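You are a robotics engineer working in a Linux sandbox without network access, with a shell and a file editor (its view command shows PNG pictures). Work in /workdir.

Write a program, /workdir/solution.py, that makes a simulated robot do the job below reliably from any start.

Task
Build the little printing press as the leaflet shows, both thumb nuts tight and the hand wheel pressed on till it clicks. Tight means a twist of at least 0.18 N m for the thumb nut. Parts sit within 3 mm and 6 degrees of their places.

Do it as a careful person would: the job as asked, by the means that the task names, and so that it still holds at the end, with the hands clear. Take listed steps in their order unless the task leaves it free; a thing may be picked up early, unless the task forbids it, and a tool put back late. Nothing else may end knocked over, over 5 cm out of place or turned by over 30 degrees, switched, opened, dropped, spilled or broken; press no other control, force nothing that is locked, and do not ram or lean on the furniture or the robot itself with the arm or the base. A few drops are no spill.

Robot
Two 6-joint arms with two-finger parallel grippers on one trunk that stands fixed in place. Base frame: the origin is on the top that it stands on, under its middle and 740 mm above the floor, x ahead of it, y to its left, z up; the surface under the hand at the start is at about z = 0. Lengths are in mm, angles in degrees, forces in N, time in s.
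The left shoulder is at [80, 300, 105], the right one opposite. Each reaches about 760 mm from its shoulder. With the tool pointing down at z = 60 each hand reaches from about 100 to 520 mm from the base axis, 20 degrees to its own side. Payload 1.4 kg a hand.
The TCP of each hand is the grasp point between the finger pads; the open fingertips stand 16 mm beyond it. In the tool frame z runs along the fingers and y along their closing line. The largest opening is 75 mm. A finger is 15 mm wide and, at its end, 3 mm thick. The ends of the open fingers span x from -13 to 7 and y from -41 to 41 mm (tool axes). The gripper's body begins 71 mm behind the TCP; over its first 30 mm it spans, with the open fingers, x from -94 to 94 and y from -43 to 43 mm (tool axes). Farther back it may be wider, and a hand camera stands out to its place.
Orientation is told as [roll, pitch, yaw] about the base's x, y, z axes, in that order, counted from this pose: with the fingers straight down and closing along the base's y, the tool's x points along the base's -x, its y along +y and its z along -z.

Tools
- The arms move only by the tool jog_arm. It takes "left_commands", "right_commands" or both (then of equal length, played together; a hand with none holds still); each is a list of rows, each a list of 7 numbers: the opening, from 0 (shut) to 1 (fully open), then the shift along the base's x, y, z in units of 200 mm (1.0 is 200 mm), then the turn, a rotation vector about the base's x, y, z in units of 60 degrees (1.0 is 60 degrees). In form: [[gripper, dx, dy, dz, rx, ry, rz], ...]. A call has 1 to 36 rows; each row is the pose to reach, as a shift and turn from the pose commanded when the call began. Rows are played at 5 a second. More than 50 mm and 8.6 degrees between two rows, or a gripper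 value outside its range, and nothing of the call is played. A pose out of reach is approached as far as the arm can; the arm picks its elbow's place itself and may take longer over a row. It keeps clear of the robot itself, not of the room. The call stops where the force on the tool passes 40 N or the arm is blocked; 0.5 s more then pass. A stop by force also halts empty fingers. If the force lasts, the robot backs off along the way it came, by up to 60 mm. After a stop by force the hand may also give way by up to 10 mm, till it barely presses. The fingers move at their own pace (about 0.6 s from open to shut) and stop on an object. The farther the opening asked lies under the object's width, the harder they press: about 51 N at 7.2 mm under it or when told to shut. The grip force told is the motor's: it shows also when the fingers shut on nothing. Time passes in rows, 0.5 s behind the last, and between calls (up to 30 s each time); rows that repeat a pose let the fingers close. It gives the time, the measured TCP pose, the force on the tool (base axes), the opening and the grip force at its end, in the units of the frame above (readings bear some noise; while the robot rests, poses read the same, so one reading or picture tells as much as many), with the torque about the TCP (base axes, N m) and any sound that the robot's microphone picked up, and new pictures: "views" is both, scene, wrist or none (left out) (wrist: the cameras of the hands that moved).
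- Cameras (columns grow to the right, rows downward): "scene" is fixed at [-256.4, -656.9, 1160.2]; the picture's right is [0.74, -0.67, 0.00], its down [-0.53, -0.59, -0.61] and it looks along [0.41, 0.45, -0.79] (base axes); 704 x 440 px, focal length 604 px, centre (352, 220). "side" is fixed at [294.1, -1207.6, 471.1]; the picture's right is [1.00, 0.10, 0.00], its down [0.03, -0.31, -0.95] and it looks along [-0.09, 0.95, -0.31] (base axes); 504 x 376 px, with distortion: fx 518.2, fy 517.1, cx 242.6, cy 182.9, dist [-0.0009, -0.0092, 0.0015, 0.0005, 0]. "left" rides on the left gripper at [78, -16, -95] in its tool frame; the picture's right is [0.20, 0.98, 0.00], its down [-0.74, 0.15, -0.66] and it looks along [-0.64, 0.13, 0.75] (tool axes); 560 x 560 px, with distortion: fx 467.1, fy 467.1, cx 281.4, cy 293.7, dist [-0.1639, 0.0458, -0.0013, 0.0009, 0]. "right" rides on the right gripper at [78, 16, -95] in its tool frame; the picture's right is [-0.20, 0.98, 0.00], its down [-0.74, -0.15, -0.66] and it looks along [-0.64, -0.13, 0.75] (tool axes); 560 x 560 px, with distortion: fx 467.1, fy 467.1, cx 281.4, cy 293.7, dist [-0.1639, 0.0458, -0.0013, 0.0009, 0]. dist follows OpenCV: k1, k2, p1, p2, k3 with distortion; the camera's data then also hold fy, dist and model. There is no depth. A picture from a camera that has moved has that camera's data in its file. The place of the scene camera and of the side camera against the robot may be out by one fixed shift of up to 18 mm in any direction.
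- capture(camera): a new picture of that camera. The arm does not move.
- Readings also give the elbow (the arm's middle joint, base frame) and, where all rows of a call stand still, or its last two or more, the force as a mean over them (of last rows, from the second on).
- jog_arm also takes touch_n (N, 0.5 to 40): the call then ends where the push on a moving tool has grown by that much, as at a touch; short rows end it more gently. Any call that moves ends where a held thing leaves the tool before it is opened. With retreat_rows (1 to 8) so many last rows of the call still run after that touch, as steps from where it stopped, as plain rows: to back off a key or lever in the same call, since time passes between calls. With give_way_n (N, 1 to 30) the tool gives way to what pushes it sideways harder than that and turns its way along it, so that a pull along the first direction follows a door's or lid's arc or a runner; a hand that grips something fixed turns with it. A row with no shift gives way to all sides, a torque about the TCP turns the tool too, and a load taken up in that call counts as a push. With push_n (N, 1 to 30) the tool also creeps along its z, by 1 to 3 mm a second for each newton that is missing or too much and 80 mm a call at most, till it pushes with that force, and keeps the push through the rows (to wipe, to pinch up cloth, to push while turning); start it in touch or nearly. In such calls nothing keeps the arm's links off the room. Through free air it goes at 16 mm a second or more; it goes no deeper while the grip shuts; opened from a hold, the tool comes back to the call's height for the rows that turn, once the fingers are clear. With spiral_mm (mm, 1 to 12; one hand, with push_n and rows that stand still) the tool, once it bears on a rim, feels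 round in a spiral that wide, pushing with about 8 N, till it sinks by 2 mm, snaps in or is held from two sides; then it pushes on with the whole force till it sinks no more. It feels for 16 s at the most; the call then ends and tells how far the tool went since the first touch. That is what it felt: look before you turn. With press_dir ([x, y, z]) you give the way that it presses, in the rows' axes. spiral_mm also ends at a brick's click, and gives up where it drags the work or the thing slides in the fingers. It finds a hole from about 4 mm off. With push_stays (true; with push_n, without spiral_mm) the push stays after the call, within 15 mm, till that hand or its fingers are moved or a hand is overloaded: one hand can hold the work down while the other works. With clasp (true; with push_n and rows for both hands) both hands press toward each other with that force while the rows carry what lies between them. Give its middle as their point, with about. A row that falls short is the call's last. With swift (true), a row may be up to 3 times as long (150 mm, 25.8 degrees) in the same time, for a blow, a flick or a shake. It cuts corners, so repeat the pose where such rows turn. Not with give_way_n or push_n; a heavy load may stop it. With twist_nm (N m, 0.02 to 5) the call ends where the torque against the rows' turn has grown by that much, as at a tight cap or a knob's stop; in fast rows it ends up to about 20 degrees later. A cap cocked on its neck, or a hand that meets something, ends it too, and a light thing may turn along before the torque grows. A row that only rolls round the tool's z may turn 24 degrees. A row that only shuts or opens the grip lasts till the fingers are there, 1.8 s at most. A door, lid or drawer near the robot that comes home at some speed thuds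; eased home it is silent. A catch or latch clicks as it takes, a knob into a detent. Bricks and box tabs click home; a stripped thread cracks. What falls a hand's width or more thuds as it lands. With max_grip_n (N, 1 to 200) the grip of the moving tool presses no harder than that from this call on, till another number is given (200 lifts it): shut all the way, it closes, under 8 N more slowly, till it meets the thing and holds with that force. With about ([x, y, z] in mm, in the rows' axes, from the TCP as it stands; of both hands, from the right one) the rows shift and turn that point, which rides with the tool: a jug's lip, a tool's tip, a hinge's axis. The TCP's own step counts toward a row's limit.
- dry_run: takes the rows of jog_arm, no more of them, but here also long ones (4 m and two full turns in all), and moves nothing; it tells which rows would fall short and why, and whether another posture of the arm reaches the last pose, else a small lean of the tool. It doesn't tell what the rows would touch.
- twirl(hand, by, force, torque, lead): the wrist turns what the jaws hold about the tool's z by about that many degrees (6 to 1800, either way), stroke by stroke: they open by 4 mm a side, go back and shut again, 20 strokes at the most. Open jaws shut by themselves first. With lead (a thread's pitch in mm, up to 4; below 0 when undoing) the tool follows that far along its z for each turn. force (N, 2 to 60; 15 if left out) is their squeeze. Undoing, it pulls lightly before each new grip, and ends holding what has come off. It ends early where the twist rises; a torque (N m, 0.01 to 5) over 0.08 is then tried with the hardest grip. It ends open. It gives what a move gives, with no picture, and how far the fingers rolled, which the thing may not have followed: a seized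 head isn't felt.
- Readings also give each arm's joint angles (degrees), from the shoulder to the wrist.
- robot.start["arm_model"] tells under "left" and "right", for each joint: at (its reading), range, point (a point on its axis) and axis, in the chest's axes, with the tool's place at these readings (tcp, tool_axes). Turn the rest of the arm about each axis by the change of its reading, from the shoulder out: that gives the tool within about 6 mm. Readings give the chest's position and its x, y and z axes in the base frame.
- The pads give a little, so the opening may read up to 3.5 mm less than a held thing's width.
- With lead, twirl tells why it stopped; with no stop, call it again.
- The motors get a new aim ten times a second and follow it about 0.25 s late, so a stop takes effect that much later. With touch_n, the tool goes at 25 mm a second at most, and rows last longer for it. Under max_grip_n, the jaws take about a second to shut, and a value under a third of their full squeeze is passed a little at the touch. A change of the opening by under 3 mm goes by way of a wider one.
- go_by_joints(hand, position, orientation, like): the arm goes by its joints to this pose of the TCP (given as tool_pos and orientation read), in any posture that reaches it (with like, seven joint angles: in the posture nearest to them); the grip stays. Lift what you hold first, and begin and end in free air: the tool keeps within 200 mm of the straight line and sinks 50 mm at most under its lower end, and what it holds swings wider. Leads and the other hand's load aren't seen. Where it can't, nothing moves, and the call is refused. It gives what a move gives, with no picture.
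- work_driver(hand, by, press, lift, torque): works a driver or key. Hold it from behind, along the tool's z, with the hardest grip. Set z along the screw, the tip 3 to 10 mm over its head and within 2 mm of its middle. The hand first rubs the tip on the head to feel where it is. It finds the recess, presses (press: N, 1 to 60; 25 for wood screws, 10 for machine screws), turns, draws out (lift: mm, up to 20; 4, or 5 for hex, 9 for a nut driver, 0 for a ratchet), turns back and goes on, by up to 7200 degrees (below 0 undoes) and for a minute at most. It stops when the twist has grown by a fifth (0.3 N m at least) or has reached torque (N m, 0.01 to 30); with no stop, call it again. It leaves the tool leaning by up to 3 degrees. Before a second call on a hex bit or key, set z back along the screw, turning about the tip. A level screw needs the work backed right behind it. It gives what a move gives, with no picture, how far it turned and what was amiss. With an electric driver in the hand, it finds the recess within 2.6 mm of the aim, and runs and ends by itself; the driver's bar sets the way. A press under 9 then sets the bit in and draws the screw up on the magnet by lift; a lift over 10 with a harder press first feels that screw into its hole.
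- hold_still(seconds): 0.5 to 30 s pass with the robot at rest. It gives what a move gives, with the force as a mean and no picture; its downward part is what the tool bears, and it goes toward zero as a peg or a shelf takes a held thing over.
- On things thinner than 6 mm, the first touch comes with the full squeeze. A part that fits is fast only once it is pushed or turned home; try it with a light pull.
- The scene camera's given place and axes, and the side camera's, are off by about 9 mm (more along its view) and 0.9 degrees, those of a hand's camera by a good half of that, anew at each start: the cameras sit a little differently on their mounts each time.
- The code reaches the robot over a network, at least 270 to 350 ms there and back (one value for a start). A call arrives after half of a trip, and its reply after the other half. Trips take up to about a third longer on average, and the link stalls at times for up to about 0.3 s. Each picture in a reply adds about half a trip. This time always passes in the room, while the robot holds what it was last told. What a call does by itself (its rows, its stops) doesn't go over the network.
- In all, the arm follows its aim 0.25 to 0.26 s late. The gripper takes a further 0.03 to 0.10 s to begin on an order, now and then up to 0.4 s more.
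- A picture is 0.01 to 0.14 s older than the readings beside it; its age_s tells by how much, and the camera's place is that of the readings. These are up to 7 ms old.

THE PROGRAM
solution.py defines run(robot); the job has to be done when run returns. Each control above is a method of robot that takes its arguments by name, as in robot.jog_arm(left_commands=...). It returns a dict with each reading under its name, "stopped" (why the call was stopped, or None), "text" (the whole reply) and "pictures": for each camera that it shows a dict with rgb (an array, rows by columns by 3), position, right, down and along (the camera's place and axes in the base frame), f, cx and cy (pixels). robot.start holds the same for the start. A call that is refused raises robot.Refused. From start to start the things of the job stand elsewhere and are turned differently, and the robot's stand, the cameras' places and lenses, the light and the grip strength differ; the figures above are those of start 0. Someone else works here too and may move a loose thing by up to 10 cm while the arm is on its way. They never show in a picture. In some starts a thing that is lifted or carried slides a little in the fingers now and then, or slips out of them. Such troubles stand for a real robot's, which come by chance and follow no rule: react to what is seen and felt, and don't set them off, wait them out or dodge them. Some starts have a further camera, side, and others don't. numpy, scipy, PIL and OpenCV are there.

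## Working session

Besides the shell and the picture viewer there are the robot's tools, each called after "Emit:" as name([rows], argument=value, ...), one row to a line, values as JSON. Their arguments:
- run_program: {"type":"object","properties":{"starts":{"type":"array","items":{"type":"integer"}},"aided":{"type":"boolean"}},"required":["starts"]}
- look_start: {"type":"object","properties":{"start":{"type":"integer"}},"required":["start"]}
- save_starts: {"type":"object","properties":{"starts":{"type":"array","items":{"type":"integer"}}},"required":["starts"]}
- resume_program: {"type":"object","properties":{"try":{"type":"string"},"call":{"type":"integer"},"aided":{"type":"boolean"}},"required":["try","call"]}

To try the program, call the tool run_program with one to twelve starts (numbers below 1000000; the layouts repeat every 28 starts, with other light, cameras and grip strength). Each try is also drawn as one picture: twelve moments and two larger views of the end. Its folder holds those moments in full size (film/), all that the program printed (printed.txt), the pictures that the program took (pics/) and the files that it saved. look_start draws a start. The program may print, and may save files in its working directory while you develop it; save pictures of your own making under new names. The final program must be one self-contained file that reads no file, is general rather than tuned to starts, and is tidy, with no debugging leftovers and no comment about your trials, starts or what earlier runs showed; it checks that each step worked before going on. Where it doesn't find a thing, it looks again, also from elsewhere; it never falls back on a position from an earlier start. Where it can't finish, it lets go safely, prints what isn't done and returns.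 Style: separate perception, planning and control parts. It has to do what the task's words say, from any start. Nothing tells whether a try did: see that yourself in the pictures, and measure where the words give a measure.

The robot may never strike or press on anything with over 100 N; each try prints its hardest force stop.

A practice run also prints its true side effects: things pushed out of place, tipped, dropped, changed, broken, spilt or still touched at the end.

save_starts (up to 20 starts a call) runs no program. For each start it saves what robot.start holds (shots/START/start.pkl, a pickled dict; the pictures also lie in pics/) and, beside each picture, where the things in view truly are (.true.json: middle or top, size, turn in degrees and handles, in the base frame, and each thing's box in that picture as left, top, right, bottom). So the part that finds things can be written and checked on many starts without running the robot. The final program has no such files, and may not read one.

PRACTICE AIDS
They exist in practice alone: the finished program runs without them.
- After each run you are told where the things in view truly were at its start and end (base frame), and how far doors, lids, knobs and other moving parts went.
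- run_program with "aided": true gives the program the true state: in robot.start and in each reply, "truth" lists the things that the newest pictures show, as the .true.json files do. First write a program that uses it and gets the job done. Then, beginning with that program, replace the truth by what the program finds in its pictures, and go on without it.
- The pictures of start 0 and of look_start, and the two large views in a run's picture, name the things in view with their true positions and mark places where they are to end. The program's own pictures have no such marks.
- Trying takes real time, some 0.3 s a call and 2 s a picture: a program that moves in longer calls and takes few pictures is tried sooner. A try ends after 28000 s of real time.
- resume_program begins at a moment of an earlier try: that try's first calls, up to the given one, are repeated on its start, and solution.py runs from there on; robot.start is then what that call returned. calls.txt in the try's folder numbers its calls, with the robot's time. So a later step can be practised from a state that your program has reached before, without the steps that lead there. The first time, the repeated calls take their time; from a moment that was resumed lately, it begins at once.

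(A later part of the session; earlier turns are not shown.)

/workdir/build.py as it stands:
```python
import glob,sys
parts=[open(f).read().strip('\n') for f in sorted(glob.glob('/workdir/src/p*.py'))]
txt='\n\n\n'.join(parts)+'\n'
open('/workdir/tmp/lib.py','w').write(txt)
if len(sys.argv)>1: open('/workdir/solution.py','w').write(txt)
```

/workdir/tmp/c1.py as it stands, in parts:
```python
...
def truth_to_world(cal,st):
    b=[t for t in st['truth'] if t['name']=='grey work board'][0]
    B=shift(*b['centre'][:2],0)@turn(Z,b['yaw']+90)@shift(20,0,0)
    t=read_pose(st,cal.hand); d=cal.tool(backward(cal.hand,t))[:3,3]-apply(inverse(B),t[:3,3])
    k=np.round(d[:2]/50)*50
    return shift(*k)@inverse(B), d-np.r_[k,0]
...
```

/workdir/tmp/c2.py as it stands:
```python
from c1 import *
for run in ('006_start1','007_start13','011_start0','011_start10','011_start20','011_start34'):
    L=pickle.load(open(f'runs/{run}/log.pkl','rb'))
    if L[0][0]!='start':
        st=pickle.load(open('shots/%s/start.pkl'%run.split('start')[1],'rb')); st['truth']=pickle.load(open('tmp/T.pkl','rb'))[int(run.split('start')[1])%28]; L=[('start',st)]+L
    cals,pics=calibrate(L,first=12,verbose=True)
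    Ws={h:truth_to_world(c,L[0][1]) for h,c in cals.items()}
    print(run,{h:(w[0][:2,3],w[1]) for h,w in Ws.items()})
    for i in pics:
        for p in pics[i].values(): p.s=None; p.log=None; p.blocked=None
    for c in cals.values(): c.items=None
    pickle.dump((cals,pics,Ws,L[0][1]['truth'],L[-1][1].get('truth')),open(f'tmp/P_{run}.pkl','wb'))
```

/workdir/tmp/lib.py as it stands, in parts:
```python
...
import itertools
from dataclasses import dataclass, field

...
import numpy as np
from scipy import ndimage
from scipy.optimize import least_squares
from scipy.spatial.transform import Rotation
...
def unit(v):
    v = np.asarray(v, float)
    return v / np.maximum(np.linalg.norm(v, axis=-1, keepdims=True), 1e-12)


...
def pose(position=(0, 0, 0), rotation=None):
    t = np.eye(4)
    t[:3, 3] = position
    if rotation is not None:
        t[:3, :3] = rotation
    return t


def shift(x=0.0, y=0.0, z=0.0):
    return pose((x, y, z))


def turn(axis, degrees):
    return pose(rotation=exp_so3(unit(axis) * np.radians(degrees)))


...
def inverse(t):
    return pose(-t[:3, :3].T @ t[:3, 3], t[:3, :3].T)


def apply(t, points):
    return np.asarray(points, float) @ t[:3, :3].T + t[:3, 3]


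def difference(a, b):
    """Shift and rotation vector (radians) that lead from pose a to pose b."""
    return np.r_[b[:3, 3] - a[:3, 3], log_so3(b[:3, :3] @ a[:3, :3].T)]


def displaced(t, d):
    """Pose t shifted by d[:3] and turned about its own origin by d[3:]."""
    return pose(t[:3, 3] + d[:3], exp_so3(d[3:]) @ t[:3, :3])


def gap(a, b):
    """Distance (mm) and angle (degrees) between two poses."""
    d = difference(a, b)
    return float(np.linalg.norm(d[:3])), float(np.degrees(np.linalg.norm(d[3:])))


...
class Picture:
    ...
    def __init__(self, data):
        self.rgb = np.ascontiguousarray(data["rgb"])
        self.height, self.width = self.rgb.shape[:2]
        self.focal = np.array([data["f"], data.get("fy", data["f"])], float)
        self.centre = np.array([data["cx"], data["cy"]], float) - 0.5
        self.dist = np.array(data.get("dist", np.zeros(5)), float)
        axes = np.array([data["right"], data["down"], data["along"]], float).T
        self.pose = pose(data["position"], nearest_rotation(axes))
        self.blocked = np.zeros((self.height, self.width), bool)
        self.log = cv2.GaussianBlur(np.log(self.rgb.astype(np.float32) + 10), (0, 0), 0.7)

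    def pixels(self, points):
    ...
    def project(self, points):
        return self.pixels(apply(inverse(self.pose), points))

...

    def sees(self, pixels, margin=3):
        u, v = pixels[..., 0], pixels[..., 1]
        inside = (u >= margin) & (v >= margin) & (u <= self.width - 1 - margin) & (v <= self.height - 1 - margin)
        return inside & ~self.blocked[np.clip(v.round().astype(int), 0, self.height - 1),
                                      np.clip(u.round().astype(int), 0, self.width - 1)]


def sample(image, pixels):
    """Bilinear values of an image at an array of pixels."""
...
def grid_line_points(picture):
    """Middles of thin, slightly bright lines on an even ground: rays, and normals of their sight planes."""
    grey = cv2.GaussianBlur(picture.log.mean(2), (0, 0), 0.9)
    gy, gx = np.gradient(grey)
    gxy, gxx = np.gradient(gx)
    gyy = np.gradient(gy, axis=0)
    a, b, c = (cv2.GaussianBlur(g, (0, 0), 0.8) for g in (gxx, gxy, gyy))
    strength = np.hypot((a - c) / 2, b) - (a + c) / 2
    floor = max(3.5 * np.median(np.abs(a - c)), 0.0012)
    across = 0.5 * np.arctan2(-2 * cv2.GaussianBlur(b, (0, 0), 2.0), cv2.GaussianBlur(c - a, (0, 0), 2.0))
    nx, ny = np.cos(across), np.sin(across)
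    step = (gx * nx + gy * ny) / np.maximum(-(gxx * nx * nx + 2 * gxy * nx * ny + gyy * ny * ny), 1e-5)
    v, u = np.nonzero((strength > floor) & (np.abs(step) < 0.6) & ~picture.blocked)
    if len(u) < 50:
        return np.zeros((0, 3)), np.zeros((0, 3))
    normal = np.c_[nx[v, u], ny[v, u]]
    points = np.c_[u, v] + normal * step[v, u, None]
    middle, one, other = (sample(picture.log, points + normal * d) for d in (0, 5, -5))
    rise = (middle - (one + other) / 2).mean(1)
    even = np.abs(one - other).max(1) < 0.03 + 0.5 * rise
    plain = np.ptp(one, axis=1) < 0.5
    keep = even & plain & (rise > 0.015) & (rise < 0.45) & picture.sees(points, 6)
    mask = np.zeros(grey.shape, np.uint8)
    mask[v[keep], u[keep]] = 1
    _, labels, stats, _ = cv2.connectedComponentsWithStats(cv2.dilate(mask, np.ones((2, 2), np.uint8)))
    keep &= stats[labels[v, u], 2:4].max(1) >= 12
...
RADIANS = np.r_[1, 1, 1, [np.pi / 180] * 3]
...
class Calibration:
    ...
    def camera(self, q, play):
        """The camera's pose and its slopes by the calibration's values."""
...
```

```bash
cd /workdir; sed -i 's/^from scipy import ndimage$/from scipy import ndimage/; s/^from scipy.optimize import least_squares$/from scipy.spatial import ConvexHull/' src/p00_geometry.py; cat > src/p15_shapes.py <<'E'
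# =============================================================================
# Solid models
# =============================================================================

class Solid:
    """A convex piece with its face planes and its edges, each with the normals of its two faces."""

    def __init__(self, corners, bevel=0.0, paint=None):
        self.corners, self.bevel, self.paint = np.asarray(corners, float), bevel, paint
        hull = ConvexHull(self.corners)
        _, first, face = np.unique(hull.equations.round(4) + 0.0, axis=0, return_index=True, return_inverse=True)
        self.planes, face = hull.equations[first], face.ravel()
        self.triangles = self.corners[hull.simplices]
        self.edges = [(*self.corners[np.delete(simplex, k)], self.planes[face[i], :3], self.planes[face[j], :3])
                      for i, simplex in enumerate(hull.simplices) for k, j in enumerate(hull.neighbors[i])
                      if face[i] < face[j]]

    def moved(self, t):
        return Solid(apply(t, self.corners), self.bevel, self.paint)


def box(x, y, z, bevel=0.0, paint=None):
    """A box from its ranges; a single number stands for the range from its negative to itself."""
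    return Solid(list(itertools.product(*[r if np.ndim(r) else (-r, r) for r in (x, y, z)])), bevel, paint)


def prism(axis, section, span, bevel=0.0, paint=None):
    """A convex section, given in the two other axes, drawn out along axis 0, 1 or 2."""
    return Solid([np.insert(np.array(p, float), axis, s) for p in section for s in span], bevel, paint)


def circle(radius, centre=(0, 0), sides=32, phase=0.0):
    angles = np.radians(phase) + np.arange(sides) * 2 * np.pi / sides
    return np.c_[np.cos(angles), np.sin(angles)] * radius + centre


def cylinder(axis, radius, span, centre=(0, 0), bevel=0.0, paint=None):
    return prism(axis, circle(radius, centre, 32 if radius > 8 else 16), span, bevel, paint)


def rim(axis, radius, level, facing, centre=(0, 0)):
    """The edges of a round hole in a face that looks along (facing = 1) or against an axis."""
    ring = [np.insert(p, axis, level) for p in circle(radius, centre, 16)]
    normal = np.eye(3)[axis] * facing
    return [(a, b, normal, normal) for a, b in zip(ring, ring[1:] + ring[:1])]


class Shape:
    """A union of convex solids, with points along its edges for fitting and on its skin for clearance."""

    def __init__(self, solids, rims=(), step=1.5, grain=5.0):
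        self.solids, self.grain = solids, grain
        self.planes = np.vstack([s.planes for s in solids])
        self.first_plane = np.cumsum([0] + [len(s.planes) for s in solids[:-1]])
        self.corners = np.vstack([s.corners for s in solids])
        self.low, self.high = self.corners.min(0), self.corners.max(0)
        rows = []
        for k, edges, bevel in [(k, s.edges, s.bevel) for k, s in enumerate(solids)] + [(-1, rims, 0.0)]:
            for a, b, n1, n2 in edges:
                count = max(1, round(np.linalg.norm(b - a) / step))
                points = a + np.outer((np.arange(count) + 0.5) / count, b - a)
                rows.append(np.c_[points, np.tile(np.r_[unit(b - a), n1, n2, bevel, k], (count, 1))])
        rows = np.vstack(rows)
        owner = rows[:, 13].astype(int)
        others = np.where(owner[:, None] == np.arange(len(solids)), np.inf, self.distances(rows[:, :3]))
        rows = rows[(others.min(1) > 0.05) | (owner < 0)]
        self.points, self.tangent, self.n1, self.n2 = np.split(rows[:, :12], 4, axis=1)
        self.bevel, self.owner = rows[:, 12], rows[:, 13].astype(int)
        self.crease = ((self.n1 * self.n2).sum(1) < 0.85) | (self.owner < 0)

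    @cached_property
    def skin(self):
        """The corners, and points about one grain apart on all faces."""
        points = [self.corners]
        for a, b, c in np.vstack([s.triangles for s in self.solids]):
            n = int(max(np.linalg.norm([b - a, c - a, c - b], axis=1)) / self.grain * 1.5) + 1
            i, j = np.triu_indices(n + 1)
            points.append(a + np.outer(i / n, b - a) + np.outer(1 - j / n, c - a))
        points = np.vstack(points)
        points = points[self.distances(points).min(1) > -0.5]
        outward = -np.linalg.norm((points - (self.low + self.high) / 2) / (self.high - self.low), axis=1)
        points = points[np.argsort(outward, kind="stable")]
        return points[np.sort(np.unique(np.floor(points / self.grain), axis=0, return_index=True)[1])]

    def distances(self, points):
        """For each point and solid: how far outside it lies at least (below 0 inside)."""
        return np.maximum.reduceat(points @ self.planes[:, :3].T + self.planes[:, 3], self.first_plane, axis=1)

    def first_hit(self, eye, points, swell=0.0):
        """For rays from the eye to the points: the share of the way at which each solid is met (or inf)."""
        toward = (points - eye) @ self.planes[:, :3].T
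        at = (swell - self.planes[:, 3] - self.planes[:, :3] @ eye) / np.where(np.abs(toward) < 1e-9, 1e-9, toward)
        enter = np.maximum.reduceat(np.where(toward <= -1e-9, at, 0.0), self.first_plane, axis=1)
        leave = np.minimum.reduceat(np.where(toward > -1e-9, at, np.inf), self.first_plane, axis=1)
        return np.where(enter < leave, enter, np.inf)

    def hides(self, eye, points, swell):
        return self.first_hit(eye, points, swell).min(1) < 1
E
sed -i 's/^from dataclasses import dataclass, field$/from dataclasses import dataclass, field\nfrom functools import cached_property, lru_cache/' src/p00_geometry.py
cat > src/p40_fitting.py <<'E'
# =============================================================================
# PERCEPTION: fitting solid models to the edges in pictures
# =============================================================================

@dataclass
class Outline:
    """The points of a model's edges that a picture should show."""
    index: np.ndarray
    points: np.ndarray
    pixels: np.ndarray
    normal: np.ndarray
    slopes: np.ndarray
    contour: np.ndarray


def outline(shape, t, picture, index=None):
    """The visible edge points of a shape at pose t, and how its shift and turn move them across the edge."""
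    eye = apply(inverse(t), picture.pose[:3, 3])
    chosen = index
    if index is None:
        view = unit(eye - shape.points)
        f1, f2 = (view * shape.n1).sum(1), (view * shape.n2).sum(1)
        chosen = np.flatnonzero((f1 * f2 < 0) | (shape.crease & (np.minimum(f1, f2) > 0)))
    points, tangent, n1, n2 = shape.points[chosen], shape.tangent[chosen], shape.n1[chosen], shape.n2[chosen]
    view = unit(eye - points)
    contour = (view * n1).sum(1) * (view * n2).sum(1) < 0
    across = unit(np.cross(tangent, view))
    across *= np.where((across * (n1 + n2)).sum(1) < 0, -1.0, 1.0)[:, None]
    rounded = np.where(contour[:, None], across, unit(n1 + n2)) - (n1 + n2) / (1 + (n1 * n2).sum(1))[:, None]
    world = apply(t, points + shape.bevel[chosen, None] * rounded)
    across, tangent = across @ t[:3, :3].T, tangent @ t[:3, :3].T
    pixels, ahead, aside = picture.project(np.stack([world, world + 0.1 * tangent, world + 0.1 * across]))
    normal = unit((ahead - pixels) @ [[0, 1], [-1, 0]])
    scale = ((aside - pixels) * normal).sum(1) * 10
    normal, scale = normal * np.sign(scale)[:, None], np.abs(scale)
    keep = np.arange(len(chosen))
    if index is None:
        keep = keep[picture.frames(pixels, 4) & (np.abs((view * shape.tangent[chosen]).sum(1)) < 0.97)]
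        keep = keep[~shape.hides(eye, points[keep], -0.15)]
        for other, place, swell in picture.occluders:
            if other is not shape or gap(place, t)[0] > 15:
                local = inverse(place)
                keep = keep[~other.hides(apply(local, picture.pose[:3, 3]), apply(local, world[keep]), swell)]
    slopes = np.c_[across, np.cross(world - t[:3, 3], across)] * scale[:, None]
    return Outline(chosen[keep], world[keep], pixels[keep], normal[keep], slopes[keep], contour[keep])


def edge_peaks(picture, line, reach):
    """The three clearest edges across each outline point: their offsets (pixels) and strengths (0 to 1)."""
    step = 0.5 if reach < 5 else 1.0
    offsets = np.arange(-reach - 1.5 * step, reach + 2 * step, step)
    across = line.pixels[:, None] + offsets[:, None] * line.normal[:, None]
    along = (line.normal @ [[0, 1], [-1, 0]])[:, None]
    profile = sum(sample(picture.smooth, across + d * along) for d in (-1.5, 0, 1.5)) / 3
    change = np.diff(profile, axis=1) / step
    grey = change.mean(2, keepdims=True)
    level = profile.mean((1, 2))[:, None] + 20
    strength = np.sqrt(grey[..., 0] ** 2 + 3 * ((change - grey) ** 2).sum(2)) / level
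    before, here, after = strength[:, :-2], strength[:, 1:-1], strength[:, 2:]
    place = (offsets[1:-2] + step / 2) + step * (after - before) / np.maximum(2 * (2 * here - before - after), 1e-9)
    clear = np.where((here > before) & (here >= after), np.maximum(here - 0.008, 0), 0)
    best = np.argsort(-clear, axis=1)[:, :3]
    clear = np.take_along_axis(clear, best, 1)
    worth = clear / (clear + 0.015) * np.sqrt(clear / (clear[:, :1] + 1e-9))
    return np.where(clear > 0, np.take_along_axis(place, best, 1), 0.0), worth


@dataclass
class Fit:
    """A fitted pose, the share of its outline that the pictures bear out, and its information."""
    pose: np.ndarray
    score: float = 0.0
    support: int = 0
    information: np.ndarray = None

    def doubt(self):
        """Standard deviations of the shift (mm) and the turn (degrees)."""
        return np.sqrt(np.diag(np.linalg.inv(self.information))) / RADIANS


def fit_shape(shape, guess, pictures, spread, reaches=(10, 6, 3, 2), expected=None):
    """Fits a shape's pose to the pictures.

    spread holds the standard deviations (mm, degrees, in the shape's own axes) of the
    pose about the expected one, which is the guess unless it is given.
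    """
    expected = guess if expected is None else expected
    axes = np.kron(np.eye(2), expected[:3, :3])
    prior = axes @ np.diag((np.asarray(spread, float) * RADIANS) ** -2.0) @ axes.T
    t, result = guess, Fit(guess, information=prior)
    for reach in reaches:
        lines = [(p, outline(shape, t, p)) for p in pictures]
        lines = [(p, line) for p, line in lines if len(line.index) > 3]
        if not lines:
            return Fit(t, information=prior)
        offsets, worth = (np.vstack(a) for a in zip(*[edge_peaks(p, line, reach) for p, line in lines]))
        slopes = np.vstack([line.slopes for _, line in lines])
        trust = np.concatenate([np.where(line.contour, 1.0, 0.4) for _, line in lines])
        density = min(1.0, 150 * len(lines) / len(slopes))
        step, pull = np.zeros(6), prior @ difference(t, expected)
        for width in reach * np.array([0.8, 0.6, 0.45, 0.35, 0.3]):
            miss = offsets - (slopes @ step)[:, None]
            chance = worth * np.exp(-0.5 * (miss / width) ** 2)
            chance *= (trust / (chance.sum(1) + 0.25))[:, None] * density / (0.3 + width) ** 2
            information = (slopes.T * chance.sum(1)) @ slopes + prior
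            step = np.linalg.solve(information, slopes.T @ (chance * offsets).sum(1) + pull)
        t = displaced(t, step)
        borne = (worth * np.exp(-0.5 * ((offsets - (slopes @ step)[:, None]) / 0.9) ** 2)).max(1)
        result = Fit(t, float(borne @ trust / trust.sum()), len(slopes), information)
    return result
E
python3 - <<'E'
import re
s=open('/workdir/src/p20_camera.py').read()
s=s.replace('''        self.log = cv2.GaussianBlur(np.log(self.rgb.astype(np.float32) + 10), (0, 0), 0.7)
''','''        self.occluders = []

    @cached_property
    def smooth(self):
        return cv2.GaussianBlur(self.rgb.astype(np.float32), (0, 0), 0.7)

    @property
    def log(self):
        return np.log(self.smooth + 10)
''')
s=s.replace('''    def sees(self, pixels, margin=3):
        u, v = pixels[..., 0], pixels[..., 1]
        inside = (u >= margin) & (v >= margin) & (u <= self.width - 1 - margin) & (v <= self.height - 1 - margin)
        return inside & ~self.blocked[np.clip(v.round().astype(int), 0, self.height - 1),
                                      np.clip(u.round().astype(int), 0, self.width - 1)]
''','''    def frames(self, pixels, margin):
        return ((pixels >= margin) & (pixels <= np.array([self.width, self.height]) - 1 - margin)).all(-1)

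    def sees(self, pixels, margin=3):
        u, v = np.moveaxis(np.clip(pixels.round().astype(int), 0, [self.width - 1, self.height - 1]), -1, 0)
        return self.frames(pixels, margin) & ~self.blocked[v, u]
''')
s=s.replace('''    grey = cv2.GaussianBlur(picture.log.mean(2), (0, 0), 0.9)''','''    log = picture.log
    grey = cv2.GaussianBlur(log.mean(2), (0, 0), 0.9)''').replace("sample(picture.log, points","sample(log, points")
open('/workdir/src/p20_camera.py','w').write(s)
E
python3 build.py; sed -i 's/p.log=None; p.blocked=None/p.__dict__.pop("smooth",None)/' tmp/c2.py; python3 tmp/c2.py | grep kept | tr '\n' ';'
cat > tmp/vz.py <<'E'
import sys,pickle,time; sys.path.insert(0,'/workdir/tmp')
from lib import *
np.set_printoptions(precision=2,suppress=True,linewidth=200)
def load(run): return pickle.load(open(f'/workdir/tmp/P_{run}.pkl','rb'))
def bright(im,g=0.6): return (255*(im/255.)**g).astype(np.uint8)
def view(p,centre,half_mm=None,size=500,items=(),half=None,flip=True,g=0.6,px=None):
    u,v=p.project(np.array(centre,float)) if px is None else px
    if half is None: half=half_mm*467/np.linalg.norm(np.array(centre)-p.pose[:3,3])
    s=size/2/half*(-1 if flip else 1)
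    M=np.array([[s,0,size/2-s*u],[0,s,size/2-s*v]])
    im=cv2.warpAffine(bright(p.rgb,g),M,(size,size),flags=cv2.INTER_CUBIC)
    for shape,t in items:
        o=outline(shape,t,p)
        for (a,b),c in zip(o.pixels@M[:,:2].T+M[:,2],o.contour):
            cv2.circle(im,(int(a*16),int(b*16)),14,(255,0,255) if c else (0,255,0),-1,cv2.LINE_AA,4)
    return im
def sheet(ims,cols,fn='/workdir/tmp/a.png'):
    ims=list(ims)
    while len(ims)%cols: ims.append(np.zeros_like(ims[0]))
    cv2.imwrite(fn,np.vstack([np.hstack(ims[i:i+cols]) for i in range(0,len(ims),cols)])[:,:,::-1])
def label(im,t): cv2.putText(im,str(t),(4,16),cv2.FONT_HERSHEY_SIMPLEX,.5,(255,255,0),1,cv2.LINE_AA); return im
E
cat > tmp/v2.py <<'E'
from vz import *
cals,pics,Ws,tr,tr2=load('006_start1'); W=Ws['left'][0]
for i in pics: print(i,[(h,p.tag,p.pose[:3,3].round()) for h,p in pics[i].items()],end='; ')
F=W@shift(211,137,6)@turn(Z,179)
sheet([label(view(pics[i]['left'],apply(F,[0,0,55]),115,750),i) for i in (3,4,7,8)],2)
E
python3 tmp/v2.py
```

```text
left 20 sighted 20 kept 20;right 8 sighted 7 kept 7;left 19 sighted 18 kept 18;right 24 sighted 24 kept 24;left 29 sighted 29 kept 29;right 29 sighted 29 kept 29;left 29 sighted 29 kept 29;right 29 sighted 29 kept 29;left 29 sighted 29 kept 29;right 29 sighted 29 kept 29;left 29 sighted 29 kept 28;right 29 sighted 29 kept 29;0 [('left', 'start', array([348., 268., 199.])), ('right', 'start', array([ 347., -300.,  224.]))]; 3 [('left', ('frame', 'left', 30, -25), array([175., 341., 220.]))]; 4 [('left', ('frame', 'left', 30, 25), array([ 20., 210., 211.]))]; 7 [('left', ('frame', 'left', 55, 25), array([114., 172., 269.]))]; 8 [('left', ('frame', 'left', 55, -25), array([199., 242., 272.]))]; 11 [('left', ('brass', 'left', 65, 70), array([278.,   0., 187.]))];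 12 [('left', ('brass', 'left', 65, 0), array([300.,  89., 187.]))]; 15 [('left', ('nut', 'left', 25, -40), array([345., 313., 112.]))]; 16 [('left', ('nut', 'left', 65, -40), array([398., 198., 164.]))]; 17 [('left', ('steel', 'left', 35, -60), array([207., 447., 146.]))]; 18 [('left', ('steel', 'left', 35, 0), array([132., 338., 153.]))]; 19 [('left', ('steel', 'left', 70, 60), array([132., 338., 153.]))]; 20 [('left', ('steel', 'left', 70, 0), array([212., 412., 157.]))]; 21 [('left', ('steel', 'left', 70, -60), array([235., 415., 164.]))]; 22 [('left', ('pad', 'left', 25, -50), array([236., 416., 162.]))]; 23 [('left', ('pad', 'left', 60, 30), array([221., 288., 195.]))]; 24 [('left', ('pad', 'left', 60, -50), array([283., 341., 196.]))]; 25 [('left', ('bed', 'left', 25, -60), array([229., 439., 169.]))]; 26 [('left', ('bed', 'left', 25, 0), array([162., 280., 166.]))]; 27 [('left', ('bed', 'left', 25, 60), array([266., 112., 183.]))]; 28 [('right', ('white', 'right', 30, -70), array([104., -94., 123.]))]; 29 [('right', ('white', 'right', 30, 0), array([ 111., -245.,  139.]))]; 30 [('right', ('white', 'right', 30, 70), array([ 112., -245.,  139.]))]; 31 [('right', ('white', 'right', 65, 70), array([  92., -179.,  159.]))]; 32 [('right', ('white', 'right', 65, 0), array([  88., -119.,  154.]))]; 33 [('right', ('white', 'right', 65, -70), array([  88., -118.,  153.]))]; 36 [('right', ('black', 'right', 35, -60), array([ 268., -101.,   40.]))]; 
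```

View /workdir/tmp/a.png

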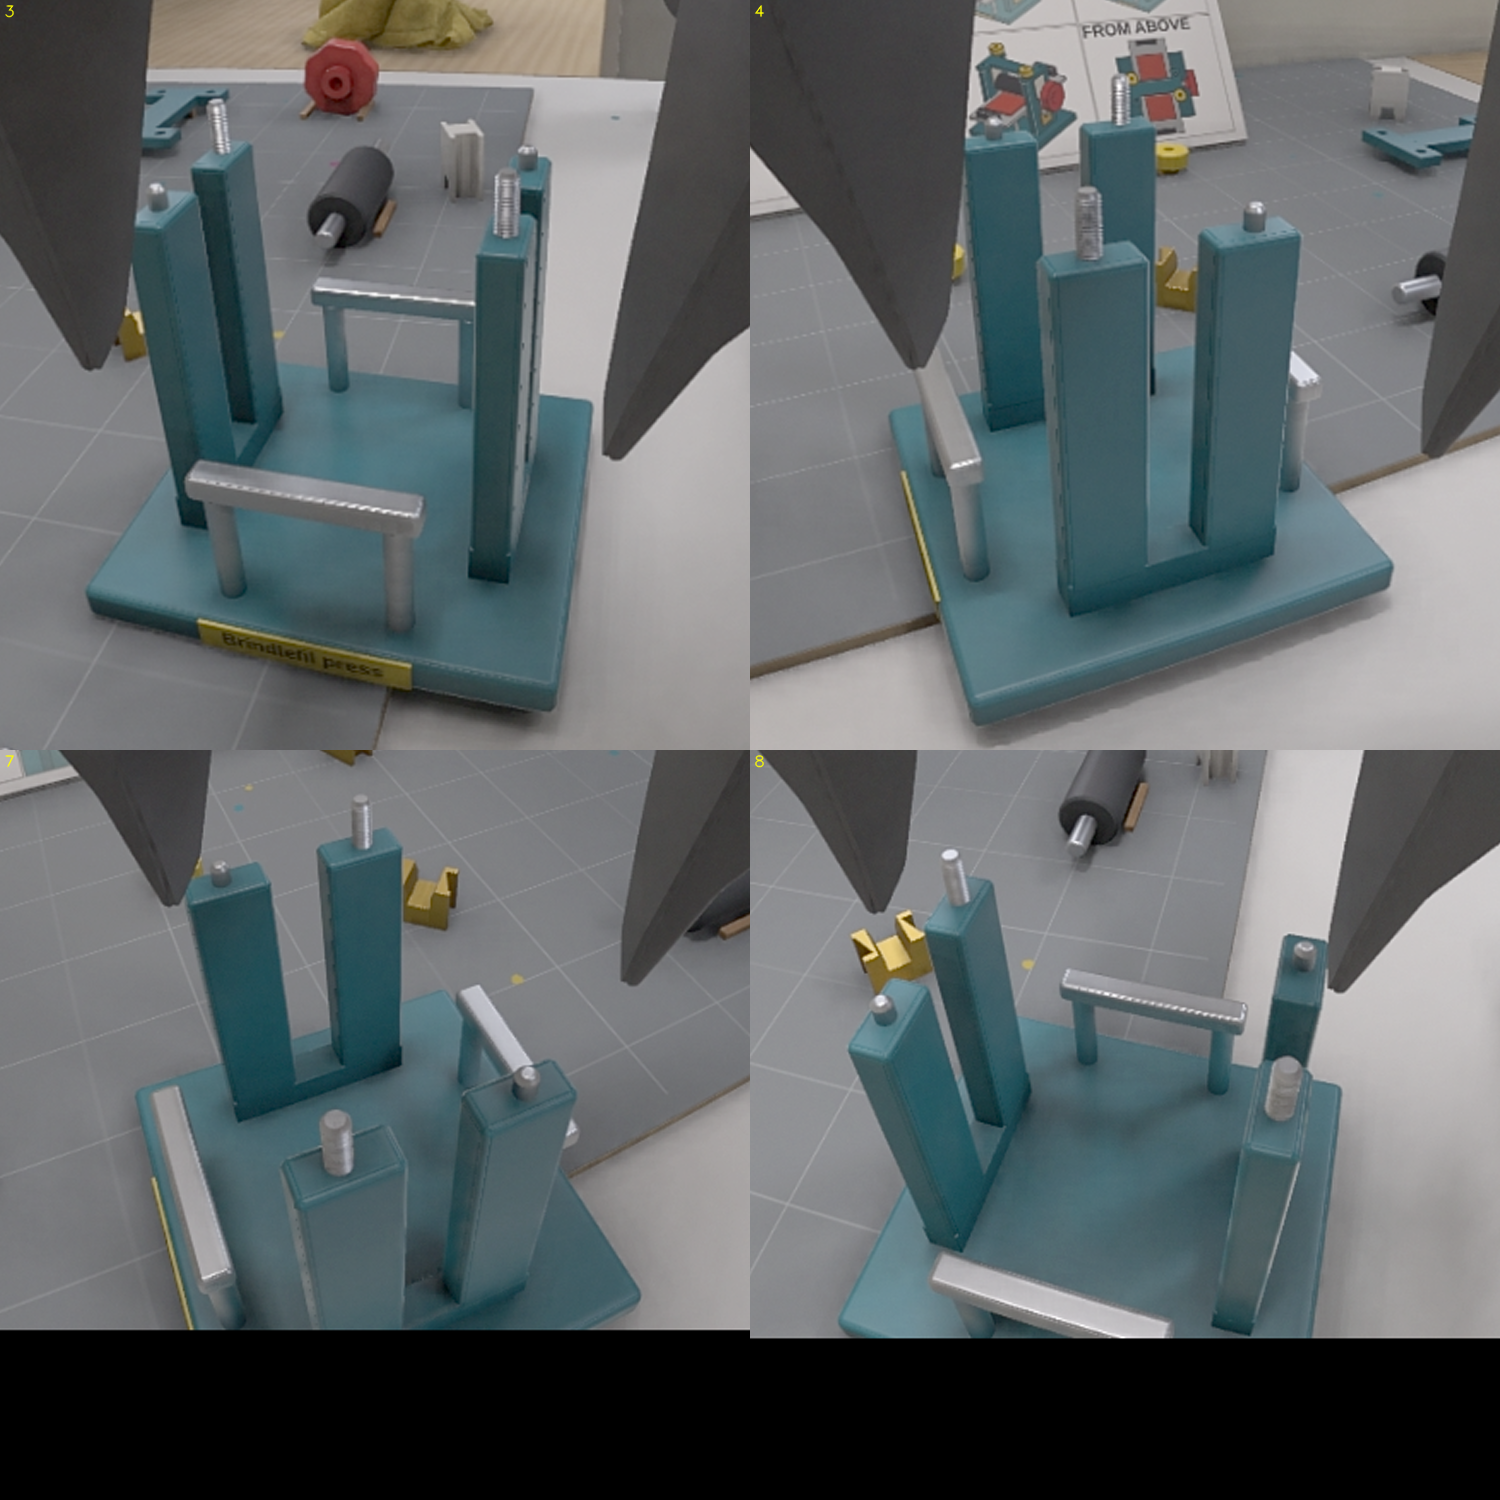

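```bash
cd /workdir; cat > tmp/dims.py <<'E'
from vz import *
from scipy.spatial import cKDTree
def fit_dims(make,P,inst,free,spread=(3,3,1,1,1,3),reaches=(10,8,6,4,3,2,2,2),sig=2.):
    """inst: list of [pose,pictures]; P dict"""
    P=dict(P); P0=dict(P); n=len(free)
    for reach in reaches:
        S=make(**P); key=lambda s:np.c_[s.points,(s.n1+s.n2)*8,s.owner*50]
        D=[]
        for k in free:
            S2=make(**{**P,k:P[k]+.05}); j=cKDTree(key(S2)).query(key(S))[1]
            d=(S2.points[j]-S.points); d-=S.tangent*(d*S.tangent).sum(1)[:,None]; d[np.linalg.norm(d,axis=1)>.3]=0
            D.append((d/.05,(S2.bevel[j]-S.bevel)/.05))
        N=n+6*len(inst); rows=[];offs=[];wor=[];tr=[]
        for ii,(t,pics,*rest) in enumerate(inst):
            for p in pics:
                o=outline(S,t,p)
                if len(o.index)<4: continue
                of,w=edge_peaks(p,o,reach); J=np.zeros((len(of),N)); J[:,n+6*ii:n+6*ii+6]=o.slopes
                i=o.index; m=unit(o.slopes[:,:3])@t[:3,:3]; nn=S.n1[i]+S.n2[i]
                rd=np.where(o.contour[:,None],m,unit(nn))-nn/(1+(S.n1[i]*S.n2[i]).sum(1))[:,None]
                for c,(d,db) in enumerate(D): J[:,c]=(((d[i]+db[i,None]*rd)@t[:3,:3].T)*o.slopes[:,:3]).sum(1)
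                rows.append(J);offs.append(of);wor.append(w);tr.append(np.where(o.contour,1,.4))
        J=np.vstack(rows);of=np.vstack(offs);w=np.vstack(wor);tr=np.concatenate(tr)
        pr=np.r_[[sig**-2]*n,np.concatenate([(np.array(r[2] if len(r)>2 else spread)*RADIANS)**-2. for r in inst])]; x=np.zeros(N)
        pull=np.r_[[(P0[k]-P[k])/sig**2 for k in free],np.zeros(N-n)]
        for width in reach*np.array([.8,.6,.45,.35,.3]):
            ch=w*np.exp(-.5*((of-(J@x)[:,None])/width)**2); ch*=(tr/(ch.sum(1)+.25))[:,None]/(.3+width)**2*.4
            H=(J.T*ch.sum(1))@J+np.diag(pr); x=np.linalg.solve(H,J.T@(ch*of).sum(1)+pull)
        for c,k in enumerate(free): P[k]+=x[c]
        for ii,r in enumerate(inst): r[0]=displaced(r[0],x[n+6*ii:n+6*ii+6])
    sd=np.sqrt(np.diag(np.linalg.inv(H)))
    sc=((w*np.exp(-.5*((of-(J@x)[:,None])/.9)**2)).max(1)@tr)/tr.sum()
    print('score %.2f'%sc,' '.join(f'{k}={P[k]:.2f}({sd[c]:.2f})' for c,k in enumerate(free)))
    return P
def finger0(): return Shape([Solid([(7,0,16),(-8,0,16),(7,3,16),(-8,3,16),(7,0,-66),(7,26,-54),(7,26,-66),(-55,0,-35),(-55,17,-35),(-80,0,-66),(-80,26,-66)])])
FS=finger0(); FS2=Shape([Solid(s.corners*[1,-1,1]) for s in FS.solids])
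def addfingers(p,cal):
    tool=p.pose@inverse(cal.mount); w=(p.opening or 75)/2
    p.occluders=[(FS,tool@shift(y=w),1.5),(FS2,tool@shift(y=-w),1.5)]
def loadf(run):
    cals,pics,Ws,tr,tr2=load(run)
    for i in pics:
        for h,p in pics[i].items(): addfingers(p,cals[h])
    return cals,pics,Ws['left'][0],tr,tr2
def seeing(pics,c,maxd=330,m=40):
    out=[]
    for i in pics:
        for h,p in pics[i].items():
            p.id=(i,h)
            if np.linalg.norm(p.pose[:3,3]-c)<maxd and p.frames(p.project(np.array(c)),m) and not any(s.hides(apply(inverse(t),p.pose[:3,3]),apply(inverse(t),[c]),0)[0] for s,t,_ in p.occluders): out.append(p)
    return out
def tget(tr,name,k=0): return [t for t in tr if t['name']==name][k]
E
cat > tmp/d_frame.py <<'E'
from dims import *
def frame(bx,by,bh,bb,px,pw,y0,y1,top,pb,sill,sx,sy,sr,st,pt,ry,rw,rl,r0,r1,lx,lr,rb,nw,n0,n1):
    S=[box(bx,by,(0,bh),bb)]
    for a in (-1,1):
        S.append(box((a*px-pw,a*px+pw),y1,(bh-1,sill),.3))
        S.append(box(rl,(a*ry-rw,a*ry+rw),(r0,r1),rb))
        for b in (-1,1):
            S.append(box((a*px-pw,a*px+pw),(b*y0,b*y1),(bh,top),pb))
            S.append(cylinder(2,sr,(top-1,st if a*b<0 else pt),(a*sx,b*sy),.7))
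            S.append(cylinder(2,lr,(bh-1,r0+1),(a*lx,b*ry)))
    S.append(box(nw,(-by-.4,-by+1),(n0,n1)))
    return Shape(S,step=2.5)
P=dict(bx=70,by=65,bh=10,bb=1.5,px=47,pw=6,y0=10,y1=32,top=118,pb=1,sill=20,sx=47,sy=22,sr=3,st=134,pt=123,ry=55,rw=4,rl=32,r0=43,r1=50,lx=25,lr=4,rb=1,nw=30,n0=1,n1=9)
if __name__=='__main__':
    cals,pics,W,tr,_=loadf('006_start1')
    F=W@shift(211,137,6)@turn(Z,179); ps=[pics[i]['left'] for i in (3,4,7,8)]
    inst=[[F,ps]]
    P=fit_dims(frame,P,inst,[k for k in P if k not in('bb','pb','rb')],reaches=(14,12,10,8,6,4,3,2,2),sig=4,spread=(3,3,.1,.2,.2,3))
    S=frame(**P); print(difference(F,inst[0][0])/RADIANS)
    sheet([view(p,apply(F,[0,0,55]),105,750,[(S,inst[0][0])]) for p in ps[:2]],2)
E
python3 tmp/d_frame.py
```

```text
score 0.75 bx=69.57(0.07) by=64.78(0.07) bh=11.00(0.17) px=46.08(0.04) pw=5.75(0.03) y0=8.60(0.05) y1=31.66(0.05) top=117.12(0.12) sill=23.21(0.34) sx=48.99(0.08) sy=20.93(0.08) sr=0.04(0.05) st=132.78(0.16) pt=123.13(0.18) ry=51.92(0.05) rw=3.68(0.07) rl=30.80(0.15) r0=55.07(0.18) r1=57.12(0.15) lx=25.04(0.07) lr=3.95(0.05) nw=31.11(0.48) n0=9.85(0.31) n1=10.07(0.30)
[ 4.55  3.09  0.54  0.12 -0.02 -0.36]
```

View /workdir/tmp/a.png

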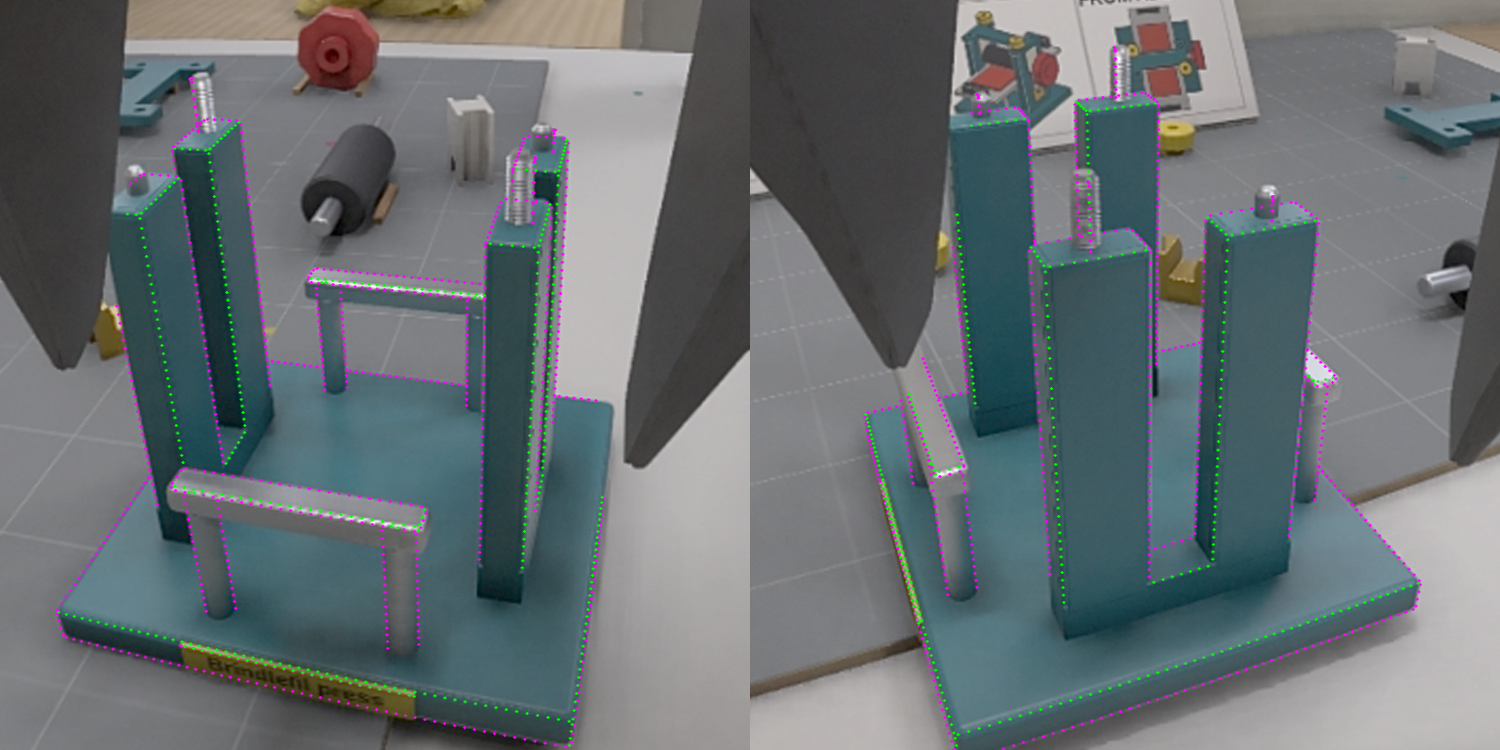

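```bash
cd /workdir; cat > tmp/c3.py <<'E'
from vz import *
# test grid scale: add sx,sy,sz params
for run in ('011_start0','011_start10','011_start20','011_start34'):
    cals,pics,Ws,tr,_=load(run)
    for h,c in cals.items():
        N=np.diag(np.r_[c.SPREAD**-2.,[1e2]*3]); g=np.r_[(c.MEAN-c.values)/c.SPREAD**2,0,0,0]
        m=np.mean([s.pose[:3,3] for s in c.sightings],0); m[2]=6
        for s in c.sightings:
            cam,J=c.camera(s.q,s.play); E=np.zeros((6,3)); E[:3]=np.diag(cam[:3,3]-m); E[:3,0]=cam[:3,3]-m; E[:,1]=0; E[:3,2]=0; E[1,1]=(cam[:3,3]-m)[1]; J=np.hstack([J,E]); w=np.linalg.inv(s.noise+c.SCATTER); N+=J.T@w@J; g+=J.T@w@difference(cam,s.pose)
        C=np.linalg.inv(N); print(run,h,(C@g)[-3:-1]*100,np.sqrt(np.diag(C))[-3:-1]*100)
E
python3 tmp/c3.py
```

```text
011_start0 left [ 0.06 -0.02] [0.17 0.18]
011_start0 right [ 0.09 -0.  ] [0.16 0.18]
011_start10 left [ 0.01 -0.12] [0.16 0.15]
011_start10 right [ 0.01 -0.26] [0.15 0.17]
011_start20 left [0.04 0.04] [0.16 0.15]
011_start20 right [-0.07 -0.15] [0.16 0.16]
011_start34 left [-0.07  0.07] [0.16 0.16]
011_start34 right [-0.08 -0.32] [0.17 0.18]
```

```bash
cd /workdir; sed -i 's/@shift(20,0,0)/@shift(15.3,0,0)/' tmp/c1.py; python3 tmp/c2.py | grep start | cut -c1-200; cat > tmp/d_frame2.py <<'E'
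from d_frame import *
P.update(bh=12,px=46,pw=6,y0=8.5,y1=32,top=117.5,sill=23,sx=46,sy=21,ry=52,rl=31,r0=49,r1=57,n0=2,n1=11)
inst=[]
for run in ('006_start1','011_start0','011_start10','011_start20','011_start34'):
    cals,pics,W,tr,_=loadf(run); f=tget(tr,'press frame')
    F=W@shift(*f['centre'][:2],6)@turn(Z,f['yaw']); ps=seeing(pics,apply(F,[0,0,70]),330,60)
    ft=fit_shape(frame(**P),F,ps,(3,3,.1,.2,.2,3)); print(run,len(ps),ft.score,difference(F,ft.pose)/RADIANS)
    inst.append([ft.pose,ps])
P=fit_dims(frame,P,inst,[k for k in P if k not in('rb',)],reaches=(4,3,3,2,2,2),sig=1,spread=(3,3,.02,.1,.1,3))
P=fit_dims(frame,P,inst[:1],[k for k in P if k not in('rb',)],reaches=(3,2,2),sig=1,spread=(3,3,.02,.1,.1,3))
S=frame(**P); F=inst[0][0]; ps=inst[0][1]
sheet([view(p,apply(F,c),35,500,[(S,F)]) for p in (ps[0],ps[1]) for c in ([46,-10,110],[20,-50,35],[46,0,25])],3)
E
python3 tmp/d_frame2.py
```

```text
006_start1 {'left': (array([ 23.66, -12.97]), array([ 1.06,  2.72, -1.26])), 'right': (array([ 23.66, -12.97]), array([-4.17, -0.39,  1.39]))}
007_start13 {'left': (array([-21.32, -19.07]), array([ 0.15, -0.75, -0.68])), 'right': (array([-21.32, -19.07]), array([ 2.13,  1.17, -1.2 ]))}
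011_start0 {'left': (array([ 39.06, -23.91]), array([ 0.26,  1.63, -0.99])), 'right': (array([ 39.06, -23.91]), array([-0.  ,  1.14,  0.61]))}
011_start10 {'left': (array([-2.21,  5.81]), array([ 0.05, -0.11, -0.3 ])), 'right': (array([-2.21,  5.81]), array([ 1.65, -0.28, -0.43]))}
011_start20 {'left': (array([11.21,  9.6 ]), array([-0.16, -1.13, -1.81])), 'right': (array([11.21,  9.6 ]), array([-0.07,  0.56,  0.51]))}
011_start34 {'left': (array([-7.3, 17. ]), array([ 2.84, -0.75, -0.87])), 'right': (array([-7.3, 17. ]), array([-2.94,  0.13, -0.37]))}
006_start1 7 0.6848295226861103 [-0.14  3.09 -0.07  0.14 -0.   -0.28]
011_start0 5 0.6529174126557495 [ 0.55  1.24 -0.14  0.18  0.03  0.18]
011_start10 3 0.6347830994076809 [ 0.22 -0.29 -0.06  0.11 -0.03  0.32]
011_start20 0 0.0 [0. 0. 0. 0. 0. 0.]
011_start34 1 0.5694726517253067 [ 0.74  1.6  -0.02  0.12 -0.07 -0.47]
score 0.76 bx=69.66(0.05) by=64.91(0.05) bh=11.84(0.09) bb=2.34(0.16) px=45.88(0.02) pw=5.80(0.03) y0=8.51(0.05) y1=31.70(0.05) top=117.88(0.07) pb=1.51(0.14) sill=23.56(0.27) sx=46.02(0.04) sy=21.00(0.05) sr=2.78(0.03) st=133.68(0.08) pt=123.60(0.09) ry=52.05(0.03) rw=4.53(0.04) rl=31.67(0.06) r0=49.59(0.07) r1=56.94(0.06) lx=25.02(0.03) lr=3.90(0.03) nw=31.02(0.10) n0=0.90(0.13) n1=10.90(0.10)
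score 0.78 bx=69.60(0.08) by=64.71(0.08) bh=11.74(0.10) bb=2.00(0.21) px=45.92(0.03) pw=5.98(0.04) y0=8.40(0.07) y1=31.85(0.07) top=117.99(0.09) pb=1.91(0.21) sill=23.69(0.31) sx=46.08(0.06) sy=21.00(0.07) sr=2.79(0.04) st=133.71(0.10) pt=123.85(0.11) ry=52.03(0.05) rw=4.61(0.06) rl=31.66(0.09) r0=49.63(0.09) r1=56.99(0.07) lx=25.05(0.05) lr=3.92(0.04) nw=31.04(0.19) n0=0.85(0.15) n1=11.54(0.20)
```

View /workdir/tmp/a.png

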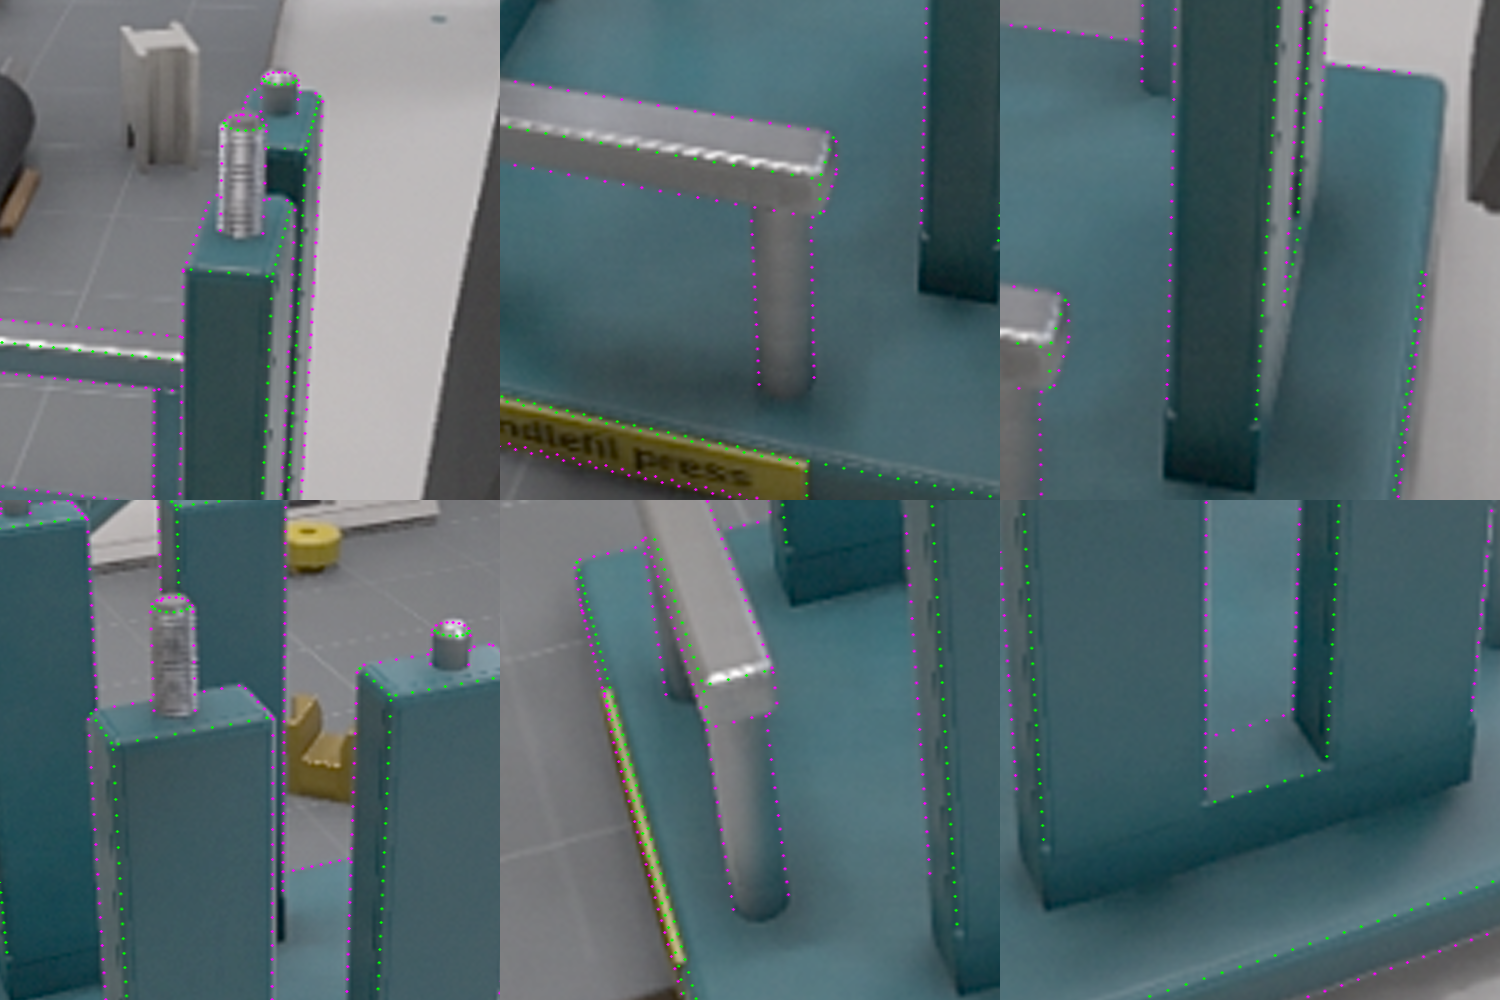

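```bash
cd /workdir; cat > tmp/v3.py <<'E'
from dims import *
cals,pics,W,tr,tr2=loadf('007_start13')
ims=[]
for name in ('brass lower bearing','white upper bearing','thumb nut'):
  for run in ('007_start13','006_start1'):
    cals,pics,W,tr,tr2=loadf(run)
    for k in (0,1):
        f=tget(tr,name,k); c=apply(W,f['centre']); ps=seeing(pics,c,215,40); print(run,name,k,f['centre'],f['yaw'],f['tilt'],[p.id for p in ps])
        ims+=[label(view(p,c,28,375),f'{run[:3]} {k} {p.id}') for p in ps[:4]]
print(len(ims)); sheet(ims[:16],4)
E
python3 tmp/v3.py
```

```text
007_start13 brass lower bearing 0 [187.0, 368.0, 18.0] -26.0 0 [(5, 'left'), (12, 'left'), (15, 'left'), (17, 'left')]
007_start13 brass lower bearing 1 [374.0, 120.0, 18.0] -127.0 0 [(6, 'left'), (10, 'left'), (11, 'left')]
006_start1 brass lower bearing 0 [334.0, 54.0, 18.0] 138.0 0 [(11, 'left'), (12, 'left')]
006_start1 brass lower bearing 1 [483.0, 34.0, 18.0] -68.0 0 []
007_start13 white upper bearing 0 [482.0, 223.0, 26.0] -168.0 0 []
007_start13 white upper bearing 1 [197.0, -41.0, 26.0] 75.0 0 [(30, 'right'), (31, 'right'), (32, 'right'), (33, 'right'), (34, 'right'), (35, 'right'), (37, 'right')]
006_start1 white upper bearing 0 [224.0, -132.0, 26.0] -158.0 0 [(28, 'right'), (29, 'right'), (30, 'right'), (31, 'right'), (32, 'right')]
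006_start1 white upper bearing 1 [550.0, -228.0, 26.0] 146.0 0 []
007_start13 thumb nut 0 [320.0, -97.0, 14.0] 12.0 0 [(43, 'right'), (54, 'right')]
007_start13 thumb nut 1 [326.0, 216.0, 14.0] -144.0 0 [(10, 'left')]
006_start1 thumb nut 0 [401.0, 157.0, 14.0] -176.0 0 [(16, 'left')]
006_start1 thumb nut 1 [500.0, -13.0, 14.0] 94.0 0 []
21
```

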